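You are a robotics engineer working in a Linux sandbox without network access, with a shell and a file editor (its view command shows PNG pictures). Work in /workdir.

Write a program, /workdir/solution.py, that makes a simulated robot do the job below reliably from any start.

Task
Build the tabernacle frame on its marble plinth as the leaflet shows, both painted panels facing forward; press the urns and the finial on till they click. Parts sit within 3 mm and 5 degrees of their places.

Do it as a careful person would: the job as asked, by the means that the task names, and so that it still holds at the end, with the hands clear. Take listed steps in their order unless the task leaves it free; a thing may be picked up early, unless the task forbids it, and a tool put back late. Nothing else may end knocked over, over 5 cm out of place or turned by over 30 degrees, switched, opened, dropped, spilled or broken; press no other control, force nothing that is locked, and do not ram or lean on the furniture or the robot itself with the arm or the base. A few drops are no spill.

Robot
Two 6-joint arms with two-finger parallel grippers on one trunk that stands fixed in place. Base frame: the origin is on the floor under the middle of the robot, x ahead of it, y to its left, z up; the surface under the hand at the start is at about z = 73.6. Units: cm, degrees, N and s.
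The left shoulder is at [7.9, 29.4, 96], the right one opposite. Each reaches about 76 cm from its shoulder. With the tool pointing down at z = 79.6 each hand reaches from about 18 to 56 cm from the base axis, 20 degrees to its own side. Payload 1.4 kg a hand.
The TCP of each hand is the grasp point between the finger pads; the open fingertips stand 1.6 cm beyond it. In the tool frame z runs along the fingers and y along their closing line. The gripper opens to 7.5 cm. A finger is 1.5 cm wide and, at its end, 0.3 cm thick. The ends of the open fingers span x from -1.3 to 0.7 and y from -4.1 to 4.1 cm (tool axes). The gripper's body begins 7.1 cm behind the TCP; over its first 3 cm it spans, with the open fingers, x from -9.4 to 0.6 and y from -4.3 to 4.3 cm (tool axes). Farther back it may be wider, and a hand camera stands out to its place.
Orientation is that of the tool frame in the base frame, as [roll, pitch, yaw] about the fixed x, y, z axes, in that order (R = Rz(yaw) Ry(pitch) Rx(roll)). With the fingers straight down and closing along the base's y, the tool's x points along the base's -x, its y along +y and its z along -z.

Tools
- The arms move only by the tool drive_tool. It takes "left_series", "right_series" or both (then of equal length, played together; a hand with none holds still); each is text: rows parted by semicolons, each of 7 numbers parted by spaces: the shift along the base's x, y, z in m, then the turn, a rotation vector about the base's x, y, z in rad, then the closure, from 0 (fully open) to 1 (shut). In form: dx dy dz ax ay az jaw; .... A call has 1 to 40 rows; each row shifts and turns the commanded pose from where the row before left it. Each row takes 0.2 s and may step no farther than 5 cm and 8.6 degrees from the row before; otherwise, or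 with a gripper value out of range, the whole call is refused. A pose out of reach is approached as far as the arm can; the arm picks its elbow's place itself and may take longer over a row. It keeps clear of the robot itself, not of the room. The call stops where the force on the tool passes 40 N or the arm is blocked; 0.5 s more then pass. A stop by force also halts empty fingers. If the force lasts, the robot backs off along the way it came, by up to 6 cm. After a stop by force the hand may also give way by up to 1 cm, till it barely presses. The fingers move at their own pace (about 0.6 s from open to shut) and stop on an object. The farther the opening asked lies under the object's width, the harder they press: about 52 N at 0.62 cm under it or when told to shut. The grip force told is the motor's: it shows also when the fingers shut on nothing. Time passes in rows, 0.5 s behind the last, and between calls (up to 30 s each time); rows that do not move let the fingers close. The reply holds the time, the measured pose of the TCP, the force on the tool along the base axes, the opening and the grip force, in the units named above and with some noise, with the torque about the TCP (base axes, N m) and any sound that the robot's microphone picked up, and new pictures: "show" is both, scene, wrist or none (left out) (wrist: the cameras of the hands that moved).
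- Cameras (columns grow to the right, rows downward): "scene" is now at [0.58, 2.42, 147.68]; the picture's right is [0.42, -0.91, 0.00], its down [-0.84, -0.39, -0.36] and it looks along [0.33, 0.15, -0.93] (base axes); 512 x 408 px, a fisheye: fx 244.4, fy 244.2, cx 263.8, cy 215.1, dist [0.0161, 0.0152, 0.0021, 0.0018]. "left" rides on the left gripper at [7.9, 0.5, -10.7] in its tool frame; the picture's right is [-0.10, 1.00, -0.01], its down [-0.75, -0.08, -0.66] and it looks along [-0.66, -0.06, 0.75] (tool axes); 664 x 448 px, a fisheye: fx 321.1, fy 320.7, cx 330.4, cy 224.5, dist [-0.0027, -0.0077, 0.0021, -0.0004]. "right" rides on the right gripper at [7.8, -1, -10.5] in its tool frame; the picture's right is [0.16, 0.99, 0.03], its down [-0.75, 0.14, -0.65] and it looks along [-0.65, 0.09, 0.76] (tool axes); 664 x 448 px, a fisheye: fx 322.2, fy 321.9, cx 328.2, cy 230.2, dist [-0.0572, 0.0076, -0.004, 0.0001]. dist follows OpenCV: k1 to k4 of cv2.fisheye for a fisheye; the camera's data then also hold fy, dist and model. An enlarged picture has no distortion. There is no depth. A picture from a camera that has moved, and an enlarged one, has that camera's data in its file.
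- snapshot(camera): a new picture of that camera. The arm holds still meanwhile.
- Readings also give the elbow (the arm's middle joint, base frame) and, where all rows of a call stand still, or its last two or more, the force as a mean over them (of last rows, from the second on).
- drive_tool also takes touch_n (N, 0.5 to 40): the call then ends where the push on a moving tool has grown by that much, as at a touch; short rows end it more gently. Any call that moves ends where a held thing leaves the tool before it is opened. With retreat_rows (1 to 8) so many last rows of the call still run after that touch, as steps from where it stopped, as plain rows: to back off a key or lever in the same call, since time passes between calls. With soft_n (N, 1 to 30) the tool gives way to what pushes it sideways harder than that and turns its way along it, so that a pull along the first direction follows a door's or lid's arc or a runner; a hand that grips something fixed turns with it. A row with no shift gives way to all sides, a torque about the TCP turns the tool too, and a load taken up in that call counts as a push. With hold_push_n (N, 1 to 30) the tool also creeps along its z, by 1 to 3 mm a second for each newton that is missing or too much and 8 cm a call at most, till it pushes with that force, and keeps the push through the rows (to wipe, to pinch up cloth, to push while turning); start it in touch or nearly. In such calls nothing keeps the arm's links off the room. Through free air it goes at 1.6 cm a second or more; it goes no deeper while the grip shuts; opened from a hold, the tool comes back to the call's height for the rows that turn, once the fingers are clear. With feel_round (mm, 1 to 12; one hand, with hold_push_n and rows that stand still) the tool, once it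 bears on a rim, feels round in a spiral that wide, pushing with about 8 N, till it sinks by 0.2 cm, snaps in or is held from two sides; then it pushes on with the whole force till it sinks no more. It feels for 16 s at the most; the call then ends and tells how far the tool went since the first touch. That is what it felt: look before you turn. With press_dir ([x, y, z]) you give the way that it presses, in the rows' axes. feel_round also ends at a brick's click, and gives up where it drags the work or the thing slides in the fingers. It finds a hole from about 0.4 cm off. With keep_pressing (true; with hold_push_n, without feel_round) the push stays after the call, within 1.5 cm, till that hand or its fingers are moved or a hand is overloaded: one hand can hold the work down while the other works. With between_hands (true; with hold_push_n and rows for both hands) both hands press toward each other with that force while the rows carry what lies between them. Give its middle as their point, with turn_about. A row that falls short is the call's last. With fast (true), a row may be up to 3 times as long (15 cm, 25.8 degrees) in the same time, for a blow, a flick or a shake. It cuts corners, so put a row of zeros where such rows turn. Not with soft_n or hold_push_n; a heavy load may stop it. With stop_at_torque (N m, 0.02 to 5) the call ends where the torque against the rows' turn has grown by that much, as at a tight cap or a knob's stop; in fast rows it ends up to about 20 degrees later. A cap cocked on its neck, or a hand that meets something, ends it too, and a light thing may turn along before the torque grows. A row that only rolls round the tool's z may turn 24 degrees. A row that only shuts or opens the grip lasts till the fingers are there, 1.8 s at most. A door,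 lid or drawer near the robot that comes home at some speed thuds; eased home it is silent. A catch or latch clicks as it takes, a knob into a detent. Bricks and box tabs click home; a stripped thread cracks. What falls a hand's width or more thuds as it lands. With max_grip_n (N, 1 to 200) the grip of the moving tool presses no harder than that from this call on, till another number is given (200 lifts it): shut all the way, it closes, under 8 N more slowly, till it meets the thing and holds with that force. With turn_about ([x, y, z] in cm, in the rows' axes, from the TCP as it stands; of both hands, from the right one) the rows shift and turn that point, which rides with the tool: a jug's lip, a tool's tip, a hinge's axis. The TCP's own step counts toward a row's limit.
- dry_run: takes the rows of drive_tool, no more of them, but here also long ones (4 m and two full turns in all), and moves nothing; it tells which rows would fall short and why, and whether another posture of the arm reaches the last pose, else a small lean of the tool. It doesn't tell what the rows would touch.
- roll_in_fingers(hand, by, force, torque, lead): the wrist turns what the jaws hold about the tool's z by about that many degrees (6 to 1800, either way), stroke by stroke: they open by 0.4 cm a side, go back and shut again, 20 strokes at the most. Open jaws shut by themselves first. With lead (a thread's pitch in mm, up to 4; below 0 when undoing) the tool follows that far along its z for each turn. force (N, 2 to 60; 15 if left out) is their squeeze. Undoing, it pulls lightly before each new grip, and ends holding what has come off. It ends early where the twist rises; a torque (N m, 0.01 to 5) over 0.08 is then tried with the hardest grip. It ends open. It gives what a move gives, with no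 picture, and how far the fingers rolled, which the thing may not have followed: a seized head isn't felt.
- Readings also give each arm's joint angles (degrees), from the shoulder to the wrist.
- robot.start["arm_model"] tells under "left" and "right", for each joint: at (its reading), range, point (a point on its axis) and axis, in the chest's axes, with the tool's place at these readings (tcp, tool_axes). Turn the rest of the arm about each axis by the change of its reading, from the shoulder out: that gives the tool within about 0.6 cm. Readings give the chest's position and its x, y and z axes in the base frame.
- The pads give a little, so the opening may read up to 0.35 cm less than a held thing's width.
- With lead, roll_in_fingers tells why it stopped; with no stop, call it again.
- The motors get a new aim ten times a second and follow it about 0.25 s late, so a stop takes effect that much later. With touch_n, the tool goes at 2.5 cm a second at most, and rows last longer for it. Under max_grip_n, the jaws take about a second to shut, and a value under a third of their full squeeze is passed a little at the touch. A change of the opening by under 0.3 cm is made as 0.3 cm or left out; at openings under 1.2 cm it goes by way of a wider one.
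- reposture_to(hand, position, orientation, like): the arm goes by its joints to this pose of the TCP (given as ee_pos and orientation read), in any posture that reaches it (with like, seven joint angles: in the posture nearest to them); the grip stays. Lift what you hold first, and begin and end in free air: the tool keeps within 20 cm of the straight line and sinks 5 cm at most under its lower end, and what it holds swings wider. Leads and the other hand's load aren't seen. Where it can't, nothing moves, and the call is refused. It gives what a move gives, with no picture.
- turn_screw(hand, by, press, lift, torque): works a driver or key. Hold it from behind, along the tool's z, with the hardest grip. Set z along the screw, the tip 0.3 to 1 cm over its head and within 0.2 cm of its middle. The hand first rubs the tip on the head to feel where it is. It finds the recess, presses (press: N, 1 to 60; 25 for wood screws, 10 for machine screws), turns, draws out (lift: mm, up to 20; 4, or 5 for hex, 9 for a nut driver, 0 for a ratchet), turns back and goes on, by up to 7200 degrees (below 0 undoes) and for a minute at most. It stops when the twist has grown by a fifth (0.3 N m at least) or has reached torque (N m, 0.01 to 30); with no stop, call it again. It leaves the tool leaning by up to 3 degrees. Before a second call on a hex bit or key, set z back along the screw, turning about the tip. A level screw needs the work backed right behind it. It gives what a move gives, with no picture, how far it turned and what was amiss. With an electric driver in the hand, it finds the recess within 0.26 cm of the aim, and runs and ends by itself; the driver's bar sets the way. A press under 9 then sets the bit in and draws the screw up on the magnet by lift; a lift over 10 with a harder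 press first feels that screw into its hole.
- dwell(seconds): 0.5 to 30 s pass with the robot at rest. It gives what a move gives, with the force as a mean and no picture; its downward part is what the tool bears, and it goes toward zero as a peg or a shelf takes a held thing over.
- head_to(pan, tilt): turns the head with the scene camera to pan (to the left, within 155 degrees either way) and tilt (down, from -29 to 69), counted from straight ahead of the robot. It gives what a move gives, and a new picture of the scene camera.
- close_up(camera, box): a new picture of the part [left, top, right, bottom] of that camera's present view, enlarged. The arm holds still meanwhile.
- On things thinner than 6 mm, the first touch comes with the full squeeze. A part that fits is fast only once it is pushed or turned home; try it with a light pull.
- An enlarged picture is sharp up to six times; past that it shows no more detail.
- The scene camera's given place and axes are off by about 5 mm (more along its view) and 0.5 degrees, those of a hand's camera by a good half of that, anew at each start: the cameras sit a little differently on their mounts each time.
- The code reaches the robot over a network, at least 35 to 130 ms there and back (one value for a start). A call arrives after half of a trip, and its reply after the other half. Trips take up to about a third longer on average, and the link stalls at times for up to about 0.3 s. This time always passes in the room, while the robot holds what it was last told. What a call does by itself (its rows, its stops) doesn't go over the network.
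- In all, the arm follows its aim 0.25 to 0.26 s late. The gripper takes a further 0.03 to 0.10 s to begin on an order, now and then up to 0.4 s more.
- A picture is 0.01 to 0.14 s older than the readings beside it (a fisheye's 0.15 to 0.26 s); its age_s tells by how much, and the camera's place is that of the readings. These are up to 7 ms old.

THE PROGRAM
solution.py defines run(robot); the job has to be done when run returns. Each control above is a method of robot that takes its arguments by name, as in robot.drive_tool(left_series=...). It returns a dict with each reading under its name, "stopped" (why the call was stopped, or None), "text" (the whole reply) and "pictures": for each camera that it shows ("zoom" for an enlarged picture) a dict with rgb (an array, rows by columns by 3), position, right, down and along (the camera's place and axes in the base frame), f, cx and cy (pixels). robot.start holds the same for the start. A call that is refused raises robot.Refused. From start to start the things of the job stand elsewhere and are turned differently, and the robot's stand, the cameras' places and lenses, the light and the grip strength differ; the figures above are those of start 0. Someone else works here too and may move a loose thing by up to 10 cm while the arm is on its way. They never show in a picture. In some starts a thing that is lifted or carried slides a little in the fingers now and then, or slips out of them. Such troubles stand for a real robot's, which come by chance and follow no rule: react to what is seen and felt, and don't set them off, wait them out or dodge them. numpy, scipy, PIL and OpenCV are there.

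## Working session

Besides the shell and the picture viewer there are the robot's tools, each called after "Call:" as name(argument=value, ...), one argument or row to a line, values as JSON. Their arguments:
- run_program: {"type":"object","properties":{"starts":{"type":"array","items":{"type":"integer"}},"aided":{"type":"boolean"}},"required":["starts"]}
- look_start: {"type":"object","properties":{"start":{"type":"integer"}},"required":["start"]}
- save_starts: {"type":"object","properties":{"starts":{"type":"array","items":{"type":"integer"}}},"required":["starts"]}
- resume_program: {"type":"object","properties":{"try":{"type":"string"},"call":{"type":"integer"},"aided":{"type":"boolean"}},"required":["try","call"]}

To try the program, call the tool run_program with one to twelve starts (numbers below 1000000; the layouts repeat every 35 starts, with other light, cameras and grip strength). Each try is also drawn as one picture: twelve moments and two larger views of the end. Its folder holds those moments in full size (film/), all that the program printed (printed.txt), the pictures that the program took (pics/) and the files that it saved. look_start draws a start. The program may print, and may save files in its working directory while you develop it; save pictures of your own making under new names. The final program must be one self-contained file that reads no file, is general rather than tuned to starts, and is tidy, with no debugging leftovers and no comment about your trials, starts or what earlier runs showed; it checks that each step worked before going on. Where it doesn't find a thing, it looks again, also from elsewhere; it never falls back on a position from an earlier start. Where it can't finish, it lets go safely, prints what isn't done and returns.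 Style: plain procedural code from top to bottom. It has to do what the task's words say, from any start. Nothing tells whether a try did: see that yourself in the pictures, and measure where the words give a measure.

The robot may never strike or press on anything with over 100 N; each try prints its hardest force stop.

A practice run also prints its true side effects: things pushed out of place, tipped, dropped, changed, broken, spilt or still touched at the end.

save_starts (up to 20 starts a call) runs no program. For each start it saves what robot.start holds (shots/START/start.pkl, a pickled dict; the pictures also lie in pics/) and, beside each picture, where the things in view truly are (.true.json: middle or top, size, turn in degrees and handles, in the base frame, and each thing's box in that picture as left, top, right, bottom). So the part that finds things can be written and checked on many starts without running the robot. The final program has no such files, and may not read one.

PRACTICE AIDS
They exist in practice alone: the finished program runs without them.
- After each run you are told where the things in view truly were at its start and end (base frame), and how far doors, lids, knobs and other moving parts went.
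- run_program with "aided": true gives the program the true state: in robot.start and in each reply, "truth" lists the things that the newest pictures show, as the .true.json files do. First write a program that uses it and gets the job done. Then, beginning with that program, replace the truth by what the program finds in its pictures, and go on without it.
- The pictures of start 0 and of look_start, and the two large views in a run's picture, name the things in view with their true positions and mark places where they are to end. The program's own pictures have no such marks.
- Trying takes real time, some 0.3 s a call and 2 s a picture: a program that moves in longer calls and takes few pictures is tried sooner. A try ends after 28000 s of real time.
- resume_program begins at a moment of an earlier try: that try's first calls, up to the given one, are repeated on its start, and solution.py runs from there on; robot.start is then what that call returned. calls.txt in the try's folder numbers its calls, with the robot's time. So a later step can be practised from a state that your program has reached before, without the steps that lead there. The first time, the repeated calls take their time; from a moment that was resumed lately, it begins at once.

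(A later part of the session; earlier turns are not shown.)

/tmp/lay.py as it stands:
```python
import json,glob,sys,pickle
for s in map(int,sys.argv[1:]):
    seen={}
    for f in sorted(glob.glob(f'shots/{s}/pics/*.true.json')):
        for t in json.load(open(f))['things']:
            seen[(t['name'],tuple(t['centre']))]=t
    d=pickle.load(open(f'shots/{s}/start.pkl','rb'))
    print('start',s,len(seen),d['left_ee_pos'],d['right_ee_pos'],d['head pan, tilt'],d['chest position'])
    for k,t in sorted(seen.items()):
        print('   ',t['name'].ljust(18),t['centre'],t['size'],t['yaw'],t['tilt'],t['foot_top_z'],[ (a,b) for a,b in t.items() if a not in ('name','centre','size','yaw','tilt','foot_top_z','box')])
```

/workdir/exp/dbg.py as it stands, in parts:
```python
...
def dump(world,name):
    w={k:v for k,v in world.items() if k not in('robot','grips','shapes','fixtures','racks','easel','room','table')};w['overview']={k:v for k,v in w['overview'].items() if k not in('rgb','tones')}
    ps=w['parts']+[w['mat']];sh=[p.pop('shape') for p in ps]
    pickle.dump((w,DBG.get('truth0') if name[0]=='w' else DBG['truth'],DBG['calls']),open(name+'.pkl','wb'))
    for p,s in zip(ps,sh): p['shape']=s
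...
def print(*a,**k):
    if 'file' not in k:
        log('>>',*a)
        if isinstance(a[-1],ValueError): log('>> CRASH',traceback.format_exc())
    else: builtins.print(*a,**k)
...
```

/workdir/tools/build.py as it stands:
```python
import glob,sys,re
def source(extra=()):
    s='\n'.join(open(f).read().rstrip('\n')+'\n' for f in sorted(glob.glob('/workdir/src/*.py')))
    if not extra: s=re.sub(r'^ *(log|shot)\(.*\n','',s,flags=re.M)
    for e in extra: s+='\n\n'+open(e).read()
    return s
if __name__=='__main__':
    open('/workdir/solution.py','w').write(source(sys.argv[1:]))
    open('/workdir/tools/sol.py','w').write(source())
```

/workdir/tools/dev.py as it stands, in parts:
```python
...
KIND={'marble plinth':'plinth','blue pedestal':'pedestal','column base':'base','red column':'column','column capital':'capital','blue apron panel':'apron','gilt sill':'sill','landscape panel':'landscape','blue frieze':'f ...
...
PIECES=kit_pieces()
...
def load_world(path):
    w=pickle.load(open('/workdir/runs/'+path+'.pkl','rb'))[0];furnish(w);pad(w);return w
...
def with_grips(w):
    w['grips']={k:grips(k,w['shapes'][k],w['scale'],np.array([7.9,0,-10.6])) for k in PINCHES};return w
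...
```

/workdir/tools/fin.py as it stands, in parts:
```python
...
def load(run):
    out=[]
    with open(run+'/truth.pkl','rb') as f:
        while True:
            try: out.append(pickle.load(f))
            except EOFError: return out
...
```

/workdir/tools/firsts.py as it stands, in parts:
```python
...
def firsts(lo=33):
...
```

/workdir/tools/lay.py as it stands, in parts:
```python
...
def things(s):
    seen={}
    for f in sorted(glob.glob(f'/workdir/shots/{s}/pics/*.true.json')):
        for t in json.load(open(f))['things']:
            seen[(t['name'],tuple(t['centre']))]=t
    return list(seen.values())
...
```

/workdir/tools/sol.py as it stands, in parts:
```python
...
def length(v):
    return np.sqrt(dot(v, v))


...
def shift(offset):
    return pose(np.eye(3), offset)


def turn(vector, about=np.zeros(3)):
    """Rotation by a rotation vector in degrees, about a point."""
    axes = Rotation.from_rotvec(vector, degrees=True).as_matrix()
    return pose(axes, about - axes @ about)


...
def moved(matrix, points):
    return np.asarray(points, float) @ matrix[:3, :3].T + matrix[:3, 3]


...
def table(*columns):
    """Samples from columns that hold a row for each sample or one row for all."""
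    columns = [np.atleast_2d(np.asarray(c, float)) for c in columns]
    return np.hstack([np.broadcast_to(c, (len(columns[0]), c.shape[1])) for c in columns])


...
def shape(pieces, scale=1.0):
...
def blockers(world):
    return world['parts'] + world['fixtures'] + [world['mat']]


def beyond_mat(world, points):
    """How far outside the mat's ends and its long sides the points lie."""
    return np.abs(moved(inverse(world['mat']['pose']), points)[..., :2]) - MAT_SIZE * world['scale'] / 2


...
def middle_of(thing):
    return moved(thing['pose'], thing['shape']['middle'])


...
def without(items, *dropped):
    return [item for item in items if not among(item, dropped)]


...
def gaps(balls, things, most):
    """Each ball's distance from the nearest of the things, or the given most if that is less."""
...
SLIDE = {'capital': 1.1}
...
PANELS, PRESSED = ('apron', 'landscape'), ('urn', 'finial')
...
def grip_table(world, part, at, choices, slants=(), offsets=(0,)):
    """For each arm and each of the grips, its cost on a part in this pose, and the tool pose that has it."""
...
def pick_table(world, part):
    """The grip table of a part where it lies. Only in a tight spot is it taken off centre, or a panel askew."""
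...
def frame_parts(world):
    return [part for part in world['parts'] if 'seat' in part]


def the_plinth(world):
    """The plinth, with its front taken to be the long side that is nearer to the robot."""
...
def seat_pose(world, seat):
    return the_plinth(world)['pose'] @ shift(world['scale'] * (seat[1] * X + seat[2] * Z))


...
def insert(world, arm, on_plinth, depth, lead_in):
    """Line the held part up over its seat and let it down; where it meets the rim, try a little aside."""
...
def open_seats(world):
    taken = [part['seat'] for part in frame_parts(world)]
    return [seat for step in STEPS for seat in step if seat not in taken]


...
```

Call:
run_program(
  starts=[228,229,230,231,232,233,234],
)

```text
start 228: the program ran to its end; ended at 1467 s after 767 calls; force stops 0; side effects: none; picture: runs/080_start228/film.png
truly, at the start (base frame, cm): marble plinth middle [39.7, 6.5, 76.8], turned -84.0 degrees; blue pedestal middle [33.4, -2.2, 77.7], turned 14.0 degrees; column base middle [46.0, -20.5, 76.5], turned 32.0 degrees; red column middle [41.6, -21.6, 80.9], turned -133.0 degrees; column capital middle [24.6, -15.2, 76.0], turned -139.0 degrees; blue pedestal middle [34.1, -19.0, 77.7], turned -27.0 degrees; column base middle [24.1, -1.9, 76.5], turned 139.0 degrees; red column middle [39.2, -27.2, 80.9], turned -87.0 degrees; column capital middle [56.1, -26.3, 76.0], turned -102.0 degrees; blue apron panel middle [51.2, 6.4, 77.0], turned 85.0 degrees; gilt sill middle [28.6, 14.2, 75.8], turned 97.0 degrees; landscape panel middle [46.6, -26.4, 81.6], turned -146.0 degrees; blue frieze middle [40.7, 41.1, 77.2], turned -90.0 degrees; gilt cornice middle [47.3, 33.5, 76.1], turned 82.0 degrees; gilt pediment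 middle [55.8, 38.0, 77.4], turned -73.0 degrees; gilt urn middle [20.7, -24.2, 76.4], turned -111.0 degrees
truly, at the end (base frame, cm): marble plinth middle [39.7, 6.5, 76.8], turned -84.0 degrees; column base middle [40.5, -0.8, 82.5], turned 75.0 degrees; red column middle [38.9, 13.7, 88.5], turned -120.0 degrees; column base middle [38.9, 13.7, 82.5], turned 115.0 degrees; red column middle [40.5, -0.8, 88.5], turned 100.0 degrees; gilt sill middle [39.7, 6.5, 80.7], turned 96.0 degrees; landscape panel middle [39.7, 6.5, 86.9], turned -84.0 degrees; blue frieze middle [39.7, 6.4, 95.3], turned 96.0 degrees; gilt cornice middle [39.7, 6.4, 96.3], turned -84.0 degrees; gilt pediment middle [39.7, 6.4, 98.6], turned -84.0 degrees; gilt urn middle [38.8, 14.5, 98.2], turned -130.0 degrees; gilt urn middle [40.5, -1.6, 98.2], turned -85.0 degrees; red finial middle [39.7, 6.4, 101.4], turned 141.0 degrees
Setback: the grip on the landscape no longer suits its seat
The frame is built.

start 229: the program ran to its end; ended at 1352 s after 660 calls; force stops 0; side effects: none; picture: runs/080_start229/film.png
truly, at the start (base frame, cm): marble plinth middle [28.7, 4.4, 75.8], turned -87.0 degrees; blue pedestal middle [36.8, -43.6, 76.6], turned 169.0 degrees; column base middle [40.1, -19.4, 75.4], turned -53.0 degrees; red column middle [40.1, -24.5, 79.7], turned 1.0 degrees; column capital middle [54.2, -36.5, 75.0], turned 108.0 degrees; blue pedestal middle [45.1, -19.4, 76.6], turned 79.0 degrees; column base middle [31.7, -12.6, 75.4], turned 22.0 degrees; red column middle [40.9, -32.1, 79.7], turned 105.0 degrees; column capital middle [44.4, 9.8, 75.0], turned -124.0 degrees; blue apron panel middle [49.9, 1.9, 75.9], turned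 87.0 degrees; gilt sill middle [28.1, 29.6, 74.8], turned 98.0 degrees; landscape panel middle [49.3, -27.6, 80.4], turned 154.0 degrees; blue frieze middle [35.8, 29.3, 76.2], turned 87.0 degrees; gilt cornice middle [45.9, 28.8, 75.1], turned 80.0 degrees; gilt pediment middle [54.7, 35.4, 76.4], turned -97.0 degrees; gilt urn middle [21.4, -12.8, 75.4], turned 81.0 degrees
truly, at the end (base frame, cm): marble plinth middle [28.7, 4.4, 75.8], turned -87.0 degrees; red column middle [29.1, -2.6, 86.9], turned 48.0 degrees; column base middle [28.4, 11.3, 81.2], turned 72.0 degrees; red column middle [28.4, 11.4, 86.9], turned -174.0 degrees; gilt sill middle [28.7, 4.3, 79.5], turned -87.0 degrees; landscape panel middle [28.7, 4.3, 85.4], turned -87.0 degrees; gilt cornice middle [28.8, 4.4, 94.4], turned -87.0 degrees; gilt pediment middle [28.8, 4.4, 96.5], turned 93.0 degrees; gilt urn middle [29.1, -3.3, 96.1], turned -58.0 degrees; gilt urn middle [28.4, 12.1, 96.1], turned 92.0 degrees; red finial middle [28.8, 4.4, 99.2], turned -87.0 degrees
The frame is built.

start 230: the program ran to its end; ended at 1455 s after 747 calls; force stops 0; side effects: none; picture: runs/080_start230/film.png
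truly, at the start (base frame, cm): marble plinth middle [45.4, 15.0, 75.6], turned -2.0 degrees; blue pedestal middle [55.6, -33.3, 76.5], turned 71.0 degrees; column base middle [32.5, 1.7, 75.0], turned -11.0 degrees; red column middle [52.3, -13.5, 79.6], turned -124.0 degrees; column capital middle [69.2, -20.0, 74.9], turned -54.0 degrees; blue pedestal middle [44.5, -33.0, 76.5], turned 21.0 degrees; column base middle [32.7, -35.0, 75.3], turned 15.0 degrees; red column middle [52.1, -19.7, 79.6], turned 139.0 degrees; column capital middle [37.4, -11.7, 74.9], turned 93.0 degrees; blue apron panel middle [61.7, 10.4, 75.8], turned 87.0 degrees; gilt sill middle [36.9, 41.1, 74.7], turned -104.0 degrees; landscape panel middle [61.8, -20.2, 80.2], turned -144.0 degrees; blue frieze middle [50.8, 36.4, 76.0], turned 81.0 degrees; gilt cornice middle [59.8, 42.7, 75.0], turned -89.0 degrees; gilt pediment middle [71.1, 37.0, 76.2], turned -6.0 degrees; gilt urn middle [28.4, -21.4, 74.4], turned 158.0 degrees
truly, at the end (base frame, cm): marble plinth middle [45.4, 15.0, 75.6], turned -2.0 degrees; red column middle [38.5, 15.3, 86.9], turned 123.0 degrees; gilt sill middle [45.4, 15.0, 79.4], turned 177.0 degrees; landscape panel middle [45.5, 15.0, 85.3], turned -3.0 degrees; gilt cornice middle [45.6, 14.9, 94.4], turned 177.0 degrees; gilt pediment middle [45.6, 14.9, 96.6], turned -3.0 degrees; gilt urn middle [53.3, 14.6, 96.1], turned 131.0 degrees; gilt urn middle [37.8, 15.3, 96.1], turned -153.0 degrees; red finial middle [45.6, 14.9, 99.3], turned -136.0 degrees
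The frame is built.

start 231: the program ran to its end; ended at 1475 s after 724 calls; force stops 0; side effects: none; picture: runs/080_start231/film.png
truly, at the start (base frame, cm): marble plinth middle [39.3, 4.0, 76.4], turned -107.0 degrees; blue pedestal middle [36.2, -9.5, 77.3], turned 172.0 degrees; column base middle [51.7, 9.8, 76.1], turned -101.0 degrees; red column middle [49.7, -24.0, 80.4], turned 50.0 degrees; column capital middle [31.9, -30.0, 75.7], turned -127.0 degrees; blue pedestal middle [30.2, -13.8, 77.3], turned -119.0 degrees; column base middle [66.2, -30.3, 76.1], turned 53.0 degrees; red column middle [50.1, -30.4, 80.4], turned 169.0 degrees; column capital middle [55.2, -35.0, 75.7], turned -51.0 degrees; blue apron panel middle [55.6, 3.8, 76.6], turned 93.0 degrees; gilt sill middle [28.2, 36.6, 75.5], turned 89.0 degrees; landscape panel middle [57.3, -28.8, 81.0], turned -180.0 degrees; blue frieze middle [33.9, 18.3, 76.8], turned 174.0 degrees; gilt cornice middle [47.4, 29.4, 75.8], turned 93.0 degrees; gilt pediment middle [54.8, 40.6, 77.0], turned -117.0 degrees; gilt urn middle [39.0, -43.0, 76.0], turned 43.0 degrees
truly, at the end (base frame, cm): marble plinth middle [39.3, 4.0, 76.4], turned -107.0 degrees; column base middle [41.4, 10.6, 81.8], turned -97.0 degrees; red column middle [37.2, -2.6, 87.6], turned 101.0 degrees; column base middle [37.2, -2.6, 81.8], turned 106.0 degrees; red column middle [41.4, 10.6, 87.6], turned -163.0 degrees; gilt sill middle [39.3, 4.0, 80.1], turned -108.0 degrees; landscape panel middle [39.3, 4.0, 86.0], turned -107.0 degrees; blue frieze middle [39.3, 4.0, 94.0], turned 72.0 degrees; gilt cornice middle [39.3, 4.0, 95.0], turned -108.0 degrees; gilt pediment middle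 [39.3, 3.9, 97.2], turned 72.0 degrees; gilt urn middle [41.6, 11.3, 96.7], turned 100.0 degrees; gilt urn middle [36.9, -3.3, 96.7], turned -90.0 degrees; red finial middle [39.3, 3.9, 99.8], turned 160.0 degrees
The frame is built.

start 232: the program ran to its end; ended at 1423 s after 698 calls; force stops 0; side effects: none; picture: runs/080_start232/film.png
truly, at the start (base frame, cm): marble plinth middle [39.0, 11.3, 77.2], turned -84.0 degrees; blue pedestal middle [29.6, 4.5, 78.0], turned 6.0 degrees; column base middle [37.0, -13.2, 76.8], turned -73.0 degrees; red column middle [48.0, -11.9, 81.3], turned 111.0 degrees; column capital middle [65.3, -12.1, 76.4], turned 126.0 degrees; blue pedestal middle [33.0, -36.1, 78.0], turned 70.0 degrees; column base middle [29.5, -15.0, 76.8], turned 95.0 degrees; red column middle [48.8, -23.4, 81.3], turned -25.0 degrees; column capital middle [45.7, -30.3, 76.4], turned -101.0 degrees; blue apron panel middle [51.0, 13.2, 77.3], turned 98.0 degrees; gilt sill middle [46.6, 45.7, 76.2], turned -37.0 degrees; landscape panel middle [55.3, -20.7, 82.0], turned 57.0 degrees; blue frieze middle [33.5, 37.8, 77.6], turned -85.0 degrees; gilt cornice middle [27.2, 28.7, 76.5], turned 97.0 degrees; gilt pediment middle [47.2, 11.9, 77.8], turned 98.0 degrees; gilt urn middle [29.6, -0.7, 76.7], turned -43.0 degrees
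truly, at the end (base frame, cm): marble plinth middle [39.0, 11.3, 77.2], turned -84.0 degrees; column base middle [39.8, 4.0, 82.9], turned -61.0 degrees; red column middle [38.3, 18.5, 88.9], turned 124.0 degrees; column base middle [38.3, 18.5, 82.9], turned -57.0 degrees; red column middle [39.8, 3.9, 88.9], turned 33.0 degrees; gilt sill middle [39.0, 11.2, 81.1], turned -84.0 degrees; landscape panel middle [39.0, 11.2, 87.3], turned -84.0 degrees; blue frieze middle [39.0, 11.2, 95.7], turned 96.0 degrees; gilt cornice middle [39.1, 11.2, 96.8], turned 96.0 degrees; gilt pediment middle [39.1, 11.2, 99.1], turned 96.0 degrees; gilt urn middle [38.2, 19.2, 98.6], turned 140.0 degrees; gilt urn middle [39.9, 3.1, 98.6], turned -85.0 degrees; red finial middle [39.1, 11.2, 101.9], turned -174.0 degrees
The frame is built.

start 233: the program ran to its end; ended at 565 s after 337 calls; force stops 0; side effects: none; picture: runs/080_start233/film.png
truly, at the start (base frame, cm): marble plinth middle [54.4, 8.0, 76.2], turned -89.0 degrees; blue pedestal middle [50.8, -39.3, 77.1], turned 105.0 degrees; column base middle [43.6, -39.8, 75.9], turned 180.0 degrees; red column middle [58.5, -18.7, 80.3], turned -100.0 degrees; column capital middle [70.2, -34.9, 75.5], turned -133.0 degrees; blue pedestal middle [79.0, -25.8, 77.1], turned -2.0 degrees; column base middle [46.1, -1.2, 75.9], turned 169.0 degrees; red column middle [59.7, -26.0, 80.3], turned -95.0 degrees; column capital middle [39.6, 1.6, 75.5], turned 146.0 degrees; blue apron panel middle [66.0, 8.6, 76.4], turned 95.0 degrees; gilt sill middle [57.4, 34.9, 75.3], turned 80.0 degrees; landscape panel middle [69.4, -22.5, 80.9], turned -49.0 degrees; blue frieze middle [47.5, 33.2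, 76.6], turned -106.0 degrees; gilt cornice middle [39.5, 34.1, 75.6], turned 85.0 degrees; gilt pediment middle [43.4, 13.4, 76.8], turned 153.0 degrees; gilt urn middle [66.2, -1.9, 75.8], turned -139.0 degrees
truly, at the end (base frame, cm): marble plinth middle [54.4, 8.0, 76.2], turned -89.0 degrees; blue pedestal middle [54.3, 15.1, 79.0], turned -179.0 degrees; column base middle [43.6, -39.8, 75.9], turned 180.0 degrees; red column middle [58.5, -18.7, 80.3], turned -100.0 degrees; column capital middle [70.2, -34.9, 75.5], turned -133.0 degrees; blue pedestal middle [54.5, 0.9, 79.0], turned 1.0 degrees; column base middle [46.1, -1.2, 75.9], turned 169.0 degrees; red column middle [59.7, -26.0, 80.3], turned -95.0 degrees; column capital middle [39.6, 1.6, 75.5], turned 146.0 degrees; blue apron panel middle [54.4, 8.0, 77.7], turned -89.0 degrees; gilt sill middle [65.2, 40.7, 75.3], turned 79.0 degrees; landscape panel middle [52.0, -34.9, 80.9], turned -1.0 degrees; blue frieze middle [47.5, 33.2, 76.6], turned -106.0 degrees; gilt cornice middle [39.5, 34.1, 75.6], turned 85.0 degrees; gilt pediment middle [43.4, 13.4, 76.8], turned 153.0 degrees; gilt urn middle [44.5, -18.3, 75.8], turned -77.0 degrees
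Setback: no hand can bring the sill to its seat
Setback: no hand can bring the sill to its seat
Setback: no hand can bring the sill to its seat
Setback: no hand can bring the sill to its seat
Setback: no hand can bring the sill to its seat
Setback: no hand can bring the sill to its seat
Setback: no hand can bring the sill to its seat
Setback: no hand can bring the sill to its seat
Setback: no hand can bring the sill to its seat
Setback: no hand can bring the sill to its seat
Setback: no hand can bring the sill to its seat
Not done: the sill is not in place; the base is not in place; the base is not in place; the column is not in place; the column is not in place; the landscape is not in place; the capital is not in place; the capital is not in place; the frieze is not in place; the cornice is not in place; the pediment is not in place; the finial is not in place; the urn is not in place; the urn is not in place

start 234: the program ran to its end; ended at 1481 s after 743 calls; force stops 0; side effects: none; picture: runs/080_start234/film.png
truly, at the start (base frame, cm): marble plinth middle [46.3, 14.6, 76.2], turned 91.0 degrees; blue pedestal middle [26.9, 8.6, 77.1], turned 162.0 degrees; column base middle [29.4, -16.7, 75.9], turned 10.0 degrees; red column middle [48.5, -11.9, 80.3], turned -147.0 degrees; column capital middle [28.7, 13.2, 75.5], turned 73.0 degrees; blue pedestal middle [30.3, -2.3, 77.1], turned -152.0 degrees; column base middle [63.9, -24.9, 75.9], turned -115.0 degrees; red column middle [50.0, -23.0, 80.3], turned -116.0 degrees; column capital middle [35.8, -26.7, 75.5], turned -33.0 degrees; blue apron panel middle [54.2, 12.7, 76.4], turned 96.0 degrees; gilt sill middle [29.3, 35.4, 75.3], turned 95.0 degrees; landscape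 panel middle [59.6, -18.2, 81.0], turned 7.0 degrees; blue frieze middle [36.3, 28.5, 76.7], turned 100.0 degrees; gilt cornice middle [42.7, 36.9, 75.6], turned 99.0 degrees; gilt pediment middle [53.3, 42.4, 76.9], turned -69.0 degrees; gilt urn middle [44.1, -36.3, 75.8], turned -56.0 degrees
truly, at the end (base frame, cm): marble plinth middle [46.3, 14.6, 76.2], turned 91.0 degrees; column base middle [46.1, 21.7, 81.8], turned -129.0 degrees; red column middle [46.1, 21.7, 87.7], turned -124.0 degrees; column base middle [46.5, 7.4, 81.8], turned -91.0 degrees; red column middle [46.5, 7.4, 87.7], turned -110.0 degrees; gilt sill middle [46.3, 14.6, 80.0], turned -89.0 degrees; landscape panel middle [46.3, 14.6, 86.1], turned -88.0 degrees; blue frieze middle [46.3, 14.5, 94.4], turned 92.0 degrees; gilt cornice middle [46.3, 14.4, 95.4], turned 92.0 degrees; gilt pediment middle [46.4, 14.4, 97.7], turned -88.0 degrees; gilt urn middle [46.6, 6.5, 97.2], turned -73.0 degrees; gilt urn middle [46.1, 22.4, 97.2], turned -177.0 degrees; red finial middle [46.4, 14.4, 100.4], turned -163.0 degrees
Setback: a part is not where it was
The frame is built.
```

```bash
cd /workdir; python tools/ends.py 080 && cp v/a.png v/ends.png; cat tools/surveys.py tools/peek.py tools/cover.py; grep -c . runs/080_start233/calls.txt; awk '{print $4}' runs/080_start233/calls.txt | uniq -c | awk '{printf "%s%s ", $1, substr($2,1,1)}' | cut -c1-900
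```

```text
# surveys.py RUN : calls at which a full survey (>=9 close-ups in a row) began
import sys,glob
for d in sorted(glob.glob(f'/workdir/runs/{sys.argv[1]}_start*')):
    L=[l.split() for l in open(d+'/calls.txt')];out=[];i=0
    while i<len(L):
        j=i
        while j<len(L) and L[j][3]=='close_up': j+=1
        if j-i>=9: out.append('%s(%ss)'%(L[i][0],L[i][1][:-2]))
        i=j+1
    print(d[-8:],*out)
# peek.py RUN start:call ... : first snapshot at or after each call -> v/a.png
from dev import *
ims=[]
for a in sys.argv[2:]:
    s,c=a.split(':');run=f'{sys.argv[1]}_start{s}'
    c=next(int(l.split()[0]) for l in open(f'/workdir/runs/{run}/calls.txt') if int(l.split()[0])>=int(c) and 'snapshot' in l)
    ims.append(label(cv2.resize(pic_at(run,c)['rgb'][::-1,::-1,::-1],None,fx=.66,fy=.66,interpolation=cv2.INTER_AREA),f'{s}@{c}'))
sheet(ims,min(len(ims),int(os.environ.get('C',3))))
# cover.py N kinds... : share of fallen poses from which the part gets to its seat
from dev import *
def dumps(run,kind):
    return [int(l.split()[0]) for l in open('/workdir/runs/%s/log.txt'%run) if l.rstrip().endswith('dump '+kind)]
runs=[r.split('/')[-1] for r in sorted(glob.glob('/workdir/runs/05[03]_start*'))]
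N=int(sys.argv[1])
for kind in sys.argv[2:]:
    for rest in RESTS[kind][1:]:
        rng=np.random.default_rng(1);out=[];t0=time.time()
        for run in runs[:N]:
            c=dumps(run,kind)
            if not c: continue
            w=with_grips(load_world('%s/w%04d'%(run,c[0])));w['failures']=[]
            seat=[s for s in open_seats(w) if s[0]==kind][0]
            ps=loose_parts(w,kind);p=ps[0];w['parts']=without(w['parts'],*ps[1:]);m=middle_of(p)
            for k in range(200):
                p['pose']=settled(w,p['shape'],(turn(rng.uniform(0,360)*Z)@turn(rest))[:3,:3],m+rng.normal(size=3)*(2+k/20))
                if gaps(table(moved(p['pose'],p['shape']['skin'][:,:3]),0),without(blockers(w),p,w['mat']),1).min()>.2: break
            r=min(length((middle_of(p)-x['foot'])[:2]) for x in w['arms']);res='X';cost=None
            for n in range(6):
                try: mv=plan_step(w,seat)
                except Setback: break
                cost=cost or mv['cost']
                mv['part']['pose']=mv['place']
                if mv['final']: res='%d:%.0f'%(n+1,cost);break
            out.append('%s@%.0f'%(res,r))
        print(kind,rest,' '.join(out),'%.0fs'%(time.time()-t0),flush=True)
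337
2d 1h 9c 1d 1s 1d 1s 1d 1s 2d 1s 1d 1s 1d 1s 2d 1s 1d 1s 1d 1s 1d 1s 1d 1s 1d 1s 1d 9c 1d 1s 2d 1s 1d 1s 1d 1s 11d 1s 1c 2d 1s 1c 7d 1s 1d 1s 1d 1s 5d 1s 1c 1d 1s 1c 1d 1s 1c 1d 1s 1c 1d 1s 1c 3d 1s 1c 5d 1s 1c 2d 1s 1d 1s 4d 1s 1c 2d 1s 1c 1d 1s 1c 1d 1s 1c 1d 1s 1c 1d 1s 1c 8d 1s 1c 2d 1s 2d 1s 5d 1s 1c 2d 1s 1c 7d 1s 1d 1s 1d 1s 3d 1s 6d 1s 1d 1s 7d 1s 1d 1s 2d 1s 6d 1s 2d 1s 1d 1s 1d 1s 1d 1s 1d 1s 1d 1s 4d 1s 1d 1s 6d 1s 2d 1s 1d 90c 
```

View /workdir/v/ends.png

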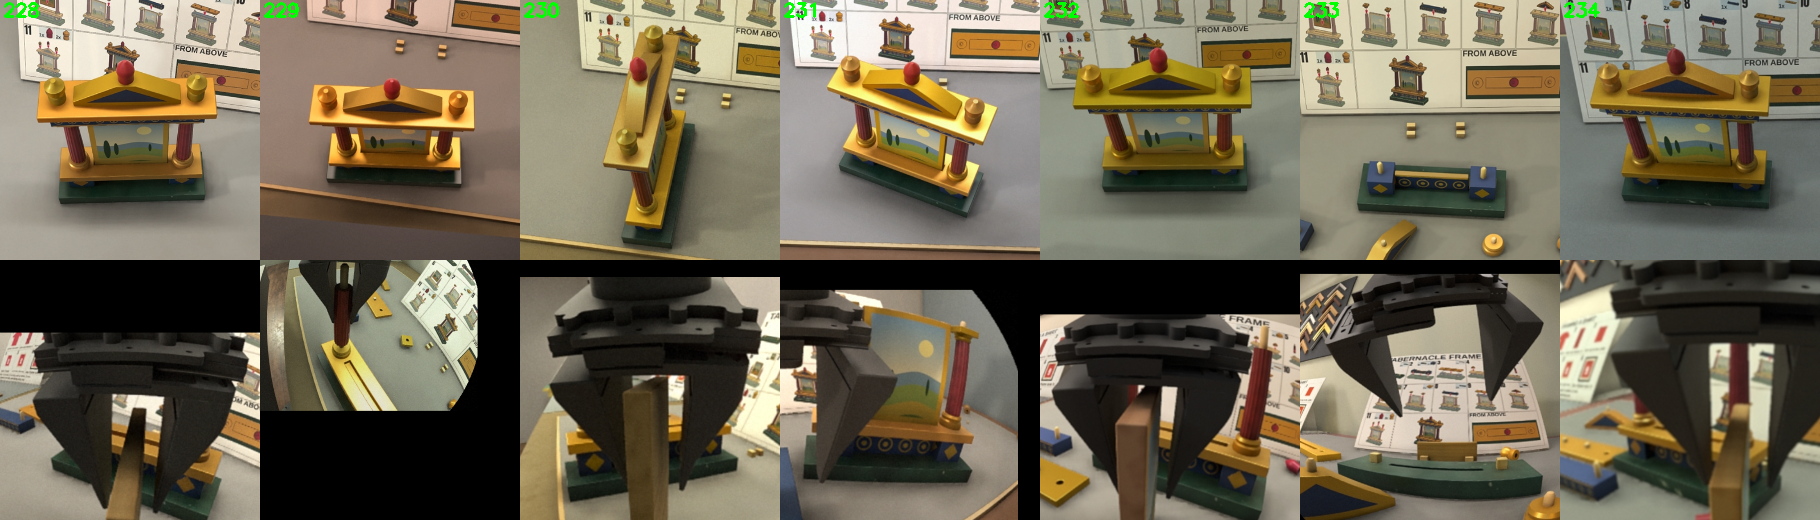

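View /workdir/runs/080_start233/film.png

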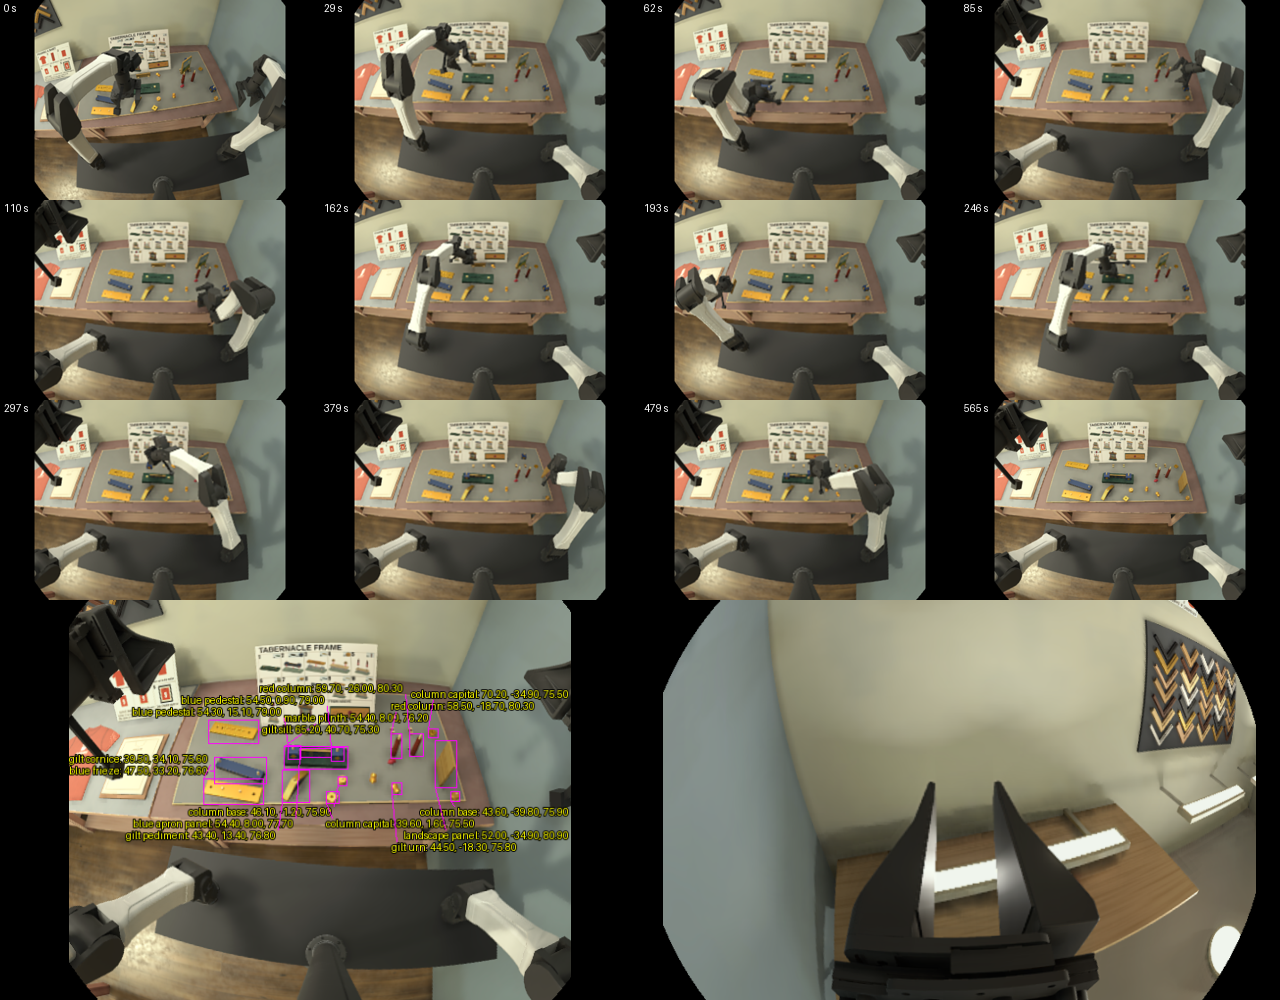

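```bash
cd /workdir/tools && sed -n 1,60p dev.py; cat firsts.py; sed -n 1,124p ../src/25_kit.py
```

```text
import sys,pickle,os,time,json,glob; sys.path.insert(0,'/workdir/tools')
import build; open('/workdir/tools/sol.py','w').write(build.source())
from sol import *
import sol,lay
np.set_printoptions(precision=2,suppress=True,linewidth=200)
KIND={'marble plinth':'plinth','blue pedestal':'pedestal','column base':'base','red column':'column','column capital':'capital','blue apron panel':'apron','gilt sill':'sill','landscape panel':'landscape','blue frieze':'frieze','gilt cornice':'cornice','gilt pediment':'pediment','gilt urn':'urn','red finial':'finial'}
SC=np.load('/workdir/v/scales.npy')*.9955
PIECES=kit_pieces()
def true_things(truth,s):
    out=[]
    for t in truth:
        if t['tilt'] or t['name'] not in KIND: continue
        k=KIND[t['name']];sh=shape(PIECES[k],SC[s%35])
        out.append(dict(kind=k,shape=sh,pose=shift(t['centre'][:2]+[t['foot_top_z'][0]])@turn(t['yaw']*Z)))
    return out
def rgb_of(view):
    return np.clip(view['rgb']-30,0,255).astype(np.uint8)
def draw(view,things,occ,sc=1):
    im=cv2.resize(rgb_of(view)[...,::-1],None,fx=sc,fy=sc,interpolation=cv2.INTER_CUBIC)
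    for t in things:
        p,_,w,_=seen_contour(view,t,occ)
        for u,k in zip(project(view,p),w): cv2.circle(im,tuple(np.round(((u+.5)*sc-.5)*8).astype(int)),4,(0,255,0) if k>.5 else (255,0,255),-1,cv2.LINE_AA,3)
    return im
def sheet(ims,cols,out='/workdir/v/a.png'):
    h=max(i.shape[0] for i in ims);w=max(i.shape[1] for i in ims)
    M=np.zeros((h*((len(ims)+cols-1)//cols),w*cols,3),np.uint8)
    for k,i in enumerate(ims): M[k//cols*h:k//cols*h+i.shape[0],k%cols*w:k%cols*w+i.shape[1]]=i
    cv2.imwrite(out,M)
def label(im,t): 
    im=np.ascontiguousarray(im);cv2.putText(im,str(t),(3,15),0,.5,(0,0,0),3);cv2.putText(im,str(t),(3,15),0,.5,(0,255,0));return im
def load_world(path):
    w=pickle.load(open('/workdir/runs/'+path+'.pkl','rb'))[0];furnish(w);pad(w);return w
def pad(w):
    for a in w['arms']:
        if len(a['errors'])<23:
            a['errors']=np.append(a['errors'],0)
            if a['sightings']: calibrate(a)
def load_pic(path):
    p=json.load(open('/workdir/runs/'+path+'.json'));p['rgb']=cv2.imread('/workdir/runs/'+path+'.png')[...,::-1];return p
def pic_at(run,call):
    calls=[l.split() for l in open(f'/workdir/runs/{run}/calls.txt')]
    ids=[int(c[0]) for c in calls if c[3] in('snapshot','close_up','head_to')]
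    files=sorted((f for f in glob.glob(f'/workdir/runs/{run}/pics/*.png') if '/000_' not in f),key=lambda f:int(f.split('/')[-1].split('_')[0]))
    return load_pic(files[ids.index(call)-len(ids)][len('/workdir/runs/'):-4])
def with_grips(w):
    w['grips']={k:grips(k,w['shapes'][k],w['scale'],np.array([7.9,0,-10.6])) for k in PINCHES};return w
def view_at(run,c):
    w=load_world('%s/k%04d'%(run,c));p=pic_at(run,c)
    arm=min(w['arms'],key=lambda a:length((a['read']@a['mount'])[:3,3]-p['position']))
    v=locate_hand(w,arm,p);arm['read']=camera_pose(p)@inverse(arm['mount']);arm['joints']=solve_joints(arm,arm['read'])[0];trim_to(arm,v['camera'])
    return w,arm,v
import glob,re,collections
def firsts(lo=33):
    D=collections.defaultdict(list)
    for d in sorted(glob.glob('/workdir/runs/0*_start*')):
        s=d.split('/')[-1]
        if int(s[:3])<lo: continue
        try: n=[l[:4] for l in open(d+'/log.txt') if 'dump apron' in l]
        except: continue
        if n and glob.glob(d+'/w%04d.pkl'%int(n[0])): D[int(s.split('start')[1])%35].append('%s/w%04d'%(s,int(n[0])))
    return D
if __name__=='__main__':
    D=firsts(25);print({k:[v[:3] for v in D[k]] for k in range(35)})

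# ---------------------------------------------------------------- the kit
# Nominal sizes. Each part's origin is the middle of its foot, x runs along the frame, -y is the front.

ENDS = (-1, 1)
SPAN, URN_SPAN, TENON_SPAN, HOLE = 7.5, 8.3, 3.4, 0.44


def peg(foot, top, x=0.0):
    return turned([(0.4, foot), (0.4, top - 0.265), (0.245, top)], PLAIN, x)


def painting(wide, forward, foot, top, paint):
    corners = [(end * wide / 2, -forward, z) for end, z in ((-1, foot), (1, foot), (1, top), (-1, top))]
    return piece(patches=marking(corners, -Y, paint)['patches'])


def kit_pieces():
    gable = [(6.4, 0), (6.4, 0.7), (1.05, 3.6), (-1.05, 3.6), (-6.4, 0.7), (-6.4, 0)]
    field = [(4.72, 0.63), (0.3, 2.95), (-0.3, 2.95), (-4.72, 0.63)]
    return {
        'plinth': [block(22, 7.5, 0, 2, MARBLE, 0.05), marking(rectangle(10.94, 0.87, 2), Z)]
        + [block(1.25, 1.25, 2, 3.2, PLAIN, 0.12, end * SPAN) for end in ENDS],
        'landscape': [block(10.6, 1, 0, 13.1, GOLD, 0.05), painting(9.6, 0.5, 2.5, 12.6, PLAIN),
                      painting(8.6, 0.5, 10.2, 12.2, SKY)],
        'sill': [block(20.6, 5.2, 0, 1.2, GOLD, 0.1), marking(rectangle(10.84, 1.19, 1.2), Z)]
        + [bore(HOLE, 1.2, end * SPAN) for end in ENDS] + [bore(HOLE, 0, end * SPAN, -1) for end in ENDS],
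        'cornice': [block(21.4, 5.6, 0, 1, GOLD, 0.1)]
        + [block(0.8, 0.8, 1, 1.8, PLAIN, 0.12, end * TENON_SPAN) for end in ENDS]
        + [bore(HOLE, 1, end * URN_SPAN) for end in ENDS] + [bore(HOLE, 0, end * URN_SPAN, -1) for end in ENDS],
        'frieze': [block(19, 3.8, 0, 2.2, BLUE, 0.1)] + [peg(2.2, 4.1, end * URN_SPAN) for end in ENDS]
        + [bore(HOLE, 0, end * SPAN, -1) for end in ENDS] + [painting(19, end * 1.9, 0, 2.2, PLAIN) for end in ENDS],
        'pediment': [prism([(x, 1.2, z) for x, z in gable], -2.4 * Y, GOLD, 0.08), peg(3.6, 4.5)]
        + [marking([(x, end * 1.21, z) for x, z in field], end * Y, BLUE) for end in ENDS],
        'apron': [block(10.8, 0.8, 0, 3.55, GOLD, 0.05), painting(10.4, 0.4, 0.2, 3.35, BLUE)],
        'column': [turned([(1.06, 0), (0.92, 9.2)], RED), peg(9.2, 11.7), bore(HOLE, 0, up=-1)],
        'pedestal': [block(3.8, 3.8, 0, 3, BLUE, 0.1), peg(3, 5)]
        + [marking([1.91 * n + 1.5 * Z + 1.15 * v for v in (Z, np.cross(Z, n), -Z, np.cross(n, Z))], n, GOLD)
           for n in compass(4)],
        'capital': [turned([(1.03, 0), (1.03, 0.82)], GOLD), block(3, 3, 0.82, 1.6, GOLD, 0.08),
                    bore(HOLE, 1.6), bore(HOLE, 0, up=-1)],
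        'base': [turned([(1.52, 0), (1.52, 0.77), (1.3, 0.91), (1.42, 1.23), (1.28, 1.6)], GOLD), peg(1.6, 2.5),
                 bore(HOLE, 0, up=-1)],
        'urn': [turned([(1.04, 0), (1.04, 0.91), (0.85, 1.2), (1.19, 1.9), (1.19, 2.58), (0.69, 2.89), (0.27, 3.5)],
                       GOLD), bore(0.4, 0, up=-1)],
        'finial': [turned([(0.91, 0), (0.91, 0.97), (1, 1.4), (0.86, 2.09), (0.19, 2.97)], RED), bore(0.4, 0, up=-1)],
    }


# How many there are of each kind, and in how many turns about z it looks the same (0: round).
COUNT = dict(plinth=1, landscape=1, sill=1, cornice=1, frieze=1, pediment=1, apron=1,
             column=2, pedestal=2, capital=2, base=2, urn=2, finial=1)
FOLDS = dict(plinth=2, landscape=1, sill=2, cornice=2, frieze=2, pediment=2, apron=1,
             column=0, pedestal=4, capital=4, base=0, urn=0, finial=0)

# The turns from upright in which each kind can rest, the likeliest first.
RESTS = dict(plinth=[0 * X], landscape=[0 * X, 90 * X, -90 * X], sill=[0 * X, 180 * X, 90 * X],
             cornice=[0 * X, 90 * X, 162 * X], frieze=[0 * X, 90 * X], pediment=[0 * X, 90 * X],
             apron=[0 * X, 90 * X, -90 * X], column=[0 * X, 91 * Y], pedestal=[0 * X, 90 * Y],
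             capital=[0 * X, 180 * Y, 90 * Y], base=[0 * X, 92 * Y, 139 * Y], urn=[86 * Y, 0 * X],
             finial=[86 * Y, 0 * X])

MAT_SIZE, MAT_THICKNESS, MAT_BORDER = np.array([105.7, 53.7]), 0.83, 0.5


def mat_pieces():
    racks = [block(1.31, 0.74, 0, high, PLAIN, 0, x + i * span, y + j * gap)
             for x, y, span, gap, high in ((0, 3.03, 4, 0.84, 1), (32.95, 3.52, 3.8, 0.93, 1.6))
             for i in ENDS for j in ENDS]
    studs = [block(0.6, 0.6, 0, 0.65, PLAIN, 0.15, x, -4.73) for x in (27.47, 34.45)]
    border = marking(rectangle(*MAT_SIZE - 2 * MAT_BORDER, 0), Z)
    return [block(*MAT_SIZE, -MAT_THICKNESS, 0, PLAIN), border], racks + studs


def bulk(*boxes):
    """A shape that only hides and collides, from boxes given by their ranges in x, y and z."""
    return shape([piece([np.array(list(itertools.product(*box)), float) for box in boxes])])


def furnish(world):
    """Build the shapes at the world's scale, and put the fixtures where the mat is."""
    scale, mat, at = world['scale'], world['mat'], world['mat']['pose']
    world['shapes'] = {kind: shape(pieces, scale) for kind, pieces in kit_pieces().items()}
    for part in world['parts']:
        part['shape'] = world['shapes'][part['kind']]
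    mat['shape'], racks = (shape(pieces, scale) for pieces in mat_pieces())
    mat['shape']['edges'] = mat['shape']['edges'][::7]
    world['racks'] = {'shape': racks, 'pose': at}
    wedge = [(x, y, z) for x in (-21.1, 21.1) for y, z in ((-0.2, 0), (16.5, 0), (14.8, 26.6), (16.5, 26.6))]
    world['easel'] = {'shape': shape([piece([np.array(wedge)])]), 'pose': at @ shift(7.2 * scale * Y)}
    crossbar = {'shape': bulk(((-10, 17), (-43, 43), (78, 86.3))), 'pose': np.eye(4)}
    world['fixtures'] = [world['racks'], world['easel'], crossbar]
    world['table'] = {'shape': bulk(((-150, 150), (-45, 90), (-20, -MAT_THICKNESS * scale))), 'pose': at}
    left, rear, right = -MAT_SIZE[0] * scale / 2 - 10, MAT_SIZE[1] * scale / 2 + 4, world['wall'] * scale
    beyond = [((right, 150), (-120, 60), (-20, 150)), ((-100, 100), (rear, 90), (-20, 150)),
              ((-150, left), (0, 60), (-20, 40)), ((-150, left), (-45, 0), (-20, 4))]
    mast = {'shape': bulk(((-14, 0), (-6, 6), (80, 160)), ((-14, 7), (-9, 9), (138, 160))), 'pose': np.eye(4)}
    world['room'] = [world['table'], mast] + [{'shape': bulk(box), 'pose': at} for box in beyond]


def rescale(world, ratio):
    """Grow the world about the scene camera, which sees no difference."""
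    eye = world['scene']['pose'][:3, 3]
    for item in world['parts'] + [world['mat']] + [seen for arm in world['arms'] for seen in arm['sightings']]:
        item['pose'] = shift((ratio - 1) * (item['pose'][:3, 3] - eye)) @ item['pose']
    world['scale'] *= ratio
    furnish(world)


def blockers(world):
    return world['parts'] + world['fixtures'] + [world['mat']]


def beyond_mat(world, points):
    """How far outside the mat's ends and its long sides the points lie."""
    return np.abs(moved(inverse(world['mat']['pose']), points)[..., :2]) - MAT_SIZE * world['scale'] / 2


def settled(world, form, axes, place):
    """The pose of a shape let down with its middle over a place, till it touches the mat or the table."""
    at = pose(axes, place - axes @ form['middle'])
    points = moved(at, np.vstack([form['corners'], form['skin'][:, :3]]))
    floor = world['mat']['pose'][2, 3] - MAT_THICKNESS * world['scale'] * (beyond_mat(world, points).max(1) > 0)
    return shift((floor - points[:, 2]).max() * Z) @ at
```

```bash
cd /workdir/tools && cat > moved.py <<'EOF'
# loose parts whose place in a dump differs from the layout's start without having been picked
import sys,pickle,glob,re,numpy as np
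sys.path.insert(0,'.')
import lay
from dev import KIND,PIECES,shape
MID={k:shape(p,0.96)['middle'] for k,p in PIECES.items()}
seen=set();n=set()
for d in sorted(glob.glob('/workdir/runs/0[2-9]*_start*')):
    r=d.split('/')[-1];s=int(r.split('start')[1]);fs=sorted(glob.glob(d+'/w[0-9]*.pkl'))
    if int(r[:3])<25 or not fs or int(fs[0][-8:-4])>80: continue
    n.add(s)
    T=[(KIND[t['name']],np.array(t['centre'][:2]),t['yaw']) for t in lay.things(s%35) if t['name'] in KIND]
    picks=[(int(l.split()[0]),l.split()[3]) for l in open(d+'/log.txt') if ' == ' in l]
    for f in fs:
        c=int(f[-8:-4]);w=pickle.load(open(f,'rb'))[0]
        for p in w['parts']:
            k=p['kind']
            if any(a<=c and b==k for a,b in picks) or (s,k) in seen: continue
            m=(p['pose'][:3,:3]@MID[k]+p['pose'][:3,3])[:2]
            others=[(q['pose'][:3,:3]@MID[k]+q['pose'][:3,3])[:2] for q in w['parts'] if q['kind']==k]
            if any(np.linalg.norm(t[1]-m)<2.2 for t in T if t[0]==k): continue
            for t in T:
                if t[0]==k and all(np.linalg.norm(t[1]-o)>2.2 for o in others) and np.linalg.norm(m-t[1])<12:
                    seen.add((s,k));print(r,c,k,t[1],(m-t[1]).round(1),'%.1f'%np.linalg.norm(m-t[1]))
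print(len(n),'starts')
EOF
python moved.py
```

```text
025_start3 77 plinth [48.9 -3.2] [-2.6  0.6] 2.7
025_start3 77 cornice [51.6 28.4] [-4.3  0.8] 4.3
025_start3 77 sill [36.9 34.2] [-4.6  0. ] 4.6
025_start3 77 pediment [63.6 27.4] [-4.2  1.5] 4.4
025_start3 77 urn [36.1 -1.9] [-2.7 -0.1] 2.7
025_start3 77 pedestal [34.5 -9.4] [-2.2 -0.2] 2.2
025_start3 77 frieze [44.6 28.3] [-4.2  0.4] 4.2
025_start3 77 base [ 60.6 -15.7] [-1.9  1.2] 2.3
032_start44 458 pediment [68.4 42.3] [ 9.5 -0.6] 9.5
034_start59 124 capital [28.7 13.2] [2.8 4.4] 5.2
035_start62 392 plinth [46.9 13.5] [-6.   1.9] 6.3
035_start62 392 capital [38.4 27.6] [-4.4  2.8] 5.2
035_start62 392 cornice [51. 39.] [-3.2  1.4] 3.5
035_start62 392 urn [ 38.4 -25.1] [-10.5   3. ] 10.9
035_start62 392 frieze [41.9 41.1] [-2.9  2.4] 3.8
040_start58 53 frieze [47.5 33.2] [ 2.4 -6.5] 6.9
041_start93 52 frieze [47.5 33.2] [1.4 6.8] 6.9
049_start155 87 frieze [49.2 34.7] [1.6 4.8] 5.0
050_start162 53 plinth [39.  11.3] [ 1.2 -9.2] 9.3
056_start187 474 landscape [ 51.6 -42.1] [-1.  -7.4] 7.4
060_start161 68 pedestal [36.2 -9.5] [ 5.3 -3.5] 6.4
071_start80 46 pedestal [38.2 18.9] [2.8 8.9] 9.4
129 starts
```

```bash
cd /workdir/tools && cat > shifted.py <<'EOF'
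# shifted.py LAYOUTS : parts moved by 5-10 cm for which no grip is left (neighbours ignored) -> v/shifted_L.pkl
from dev import *
from firsts import firsts
D=firsts(41)
def world_of(s):
    w=with_grips(load_world(D[s][-1]));w.update(ghosts=[],failures=[],chance=np.random.default_rng(0));w.setdefault('rearward',X);the_plinth(w);return w
def cases(w,s):
    rng=np.random.default_rng(s)
    for i,p in enumerate(w['parts']):
        if p['kind'] in PANELS: continue
        for a in np.arange(0,360,45)+rng.uniform(0,45):
            at=shift(moved(turn(a*Z),rng.uniform(5,10)*X))@p['pose']
            pts=moved(at,p['shape']['skin'][:,:3])
            if gaps(table(pts,0),without(blockers(w),p,w['mat']),1).min()>.5 and beyond_mat(w,pts).max()<0: yield i,p,at
def cost(w,p,at):
    q=dict(p,pose=at)
    if p['kind']=='plinth':
        v=dict(w,parts=[q]);worst=(0,'')
        for seat in open_seats(v):
            k=seat[0];r=dict(kind=k,shape=w['shapes'][k],pose=seat_pose(v,seat),seat=seat)
            worst=max(worst,(grip_table(v,r,shift(SLIDE.get(k,0)*Z)@r['pose'],w['grips'][k])[0].min(),k));v['parts'].append(r)
        return worst
    if min(length((middle_of(q)-x['foot'])[:2]) for x in w['arms'])<48 and gaps(table(middle_of(q),p['shape']['radius']),w['fixtures']+w['room'][1:]+frame_parts(w),9).min()>6: return 0,''
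    return pick_table(dict(w,parts=frame_parts(w)+[q]),q)[0].min(),''
if __name__=='__main__':
  for s in map(int,sys.argv[1:]):
    w=world_of(s);out=[];t0=time.time()
    for i,p,at in cases(w,s): out.append((i,p['kind'],at,*cost(w,p,at),min(length((moved(at,p['shape']['middle'])-x['foot'])[:2]) for x in w['arms'])))
    pickle.dump(out,open('/workdir/v/shifted_%d.pkl'%s,'wb'))
    print(s,len(out),' '.join('%s%s@%.0f'%(o[1][:5],':'+o[4][:5] if o[4] else '',o[5]) for o in out if np.isinf(o[3])),'%.0fs'%(time.time()-t0),flush=True)
EOF
export OMP_NUM_THREADS=1 OPENBLAS_NUM_THREADS=1; (timeout 570 python shifted.py $(seq 0 17) > /tmp/a.txt 2>&1 &  sleep 3; timeout 565 python shifted.py $(seq 18 34) > /tmp/b.txt 2>&1; wait); cat /tmp/a.txt /tmp/b.txt
```

```text
0 65 capit@67 17s
1 61  21s
2 59  16s
3 47 urn@38 10s
4 52  10s
5 62  9s
6 59  10s
7 67  15s
8 52  10s
9 57  9s
10 67  16s
11 67 capit@69 capit@70 15s
12 53  9s
13 58 base@71 base@73 7s
14 56 finia@32 9s
15 65 finia@75 finia@72 finia@68 finia@74 16s
16 59  13s
17 65  6s
18 52  14s
19 61  11s
20 63 pedim@72 pedim@68 capit@71 capit@68 capit@74 12s
21 56  10s
22 59 capit@70 capit@67 14s
23 58 sill@59 capit@71 capit@70 pedes@79 pedes@78 pedes@74 pedes@80 9s
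24 60  7s
25 56 sill@54 11s
26 53  7s
27 62 urn@71 urn@72 12s
28 50  11s
29 57  9s
30 58  11s
31 61  12s
32 56  15s
33 64  10s
34 62  19s
```

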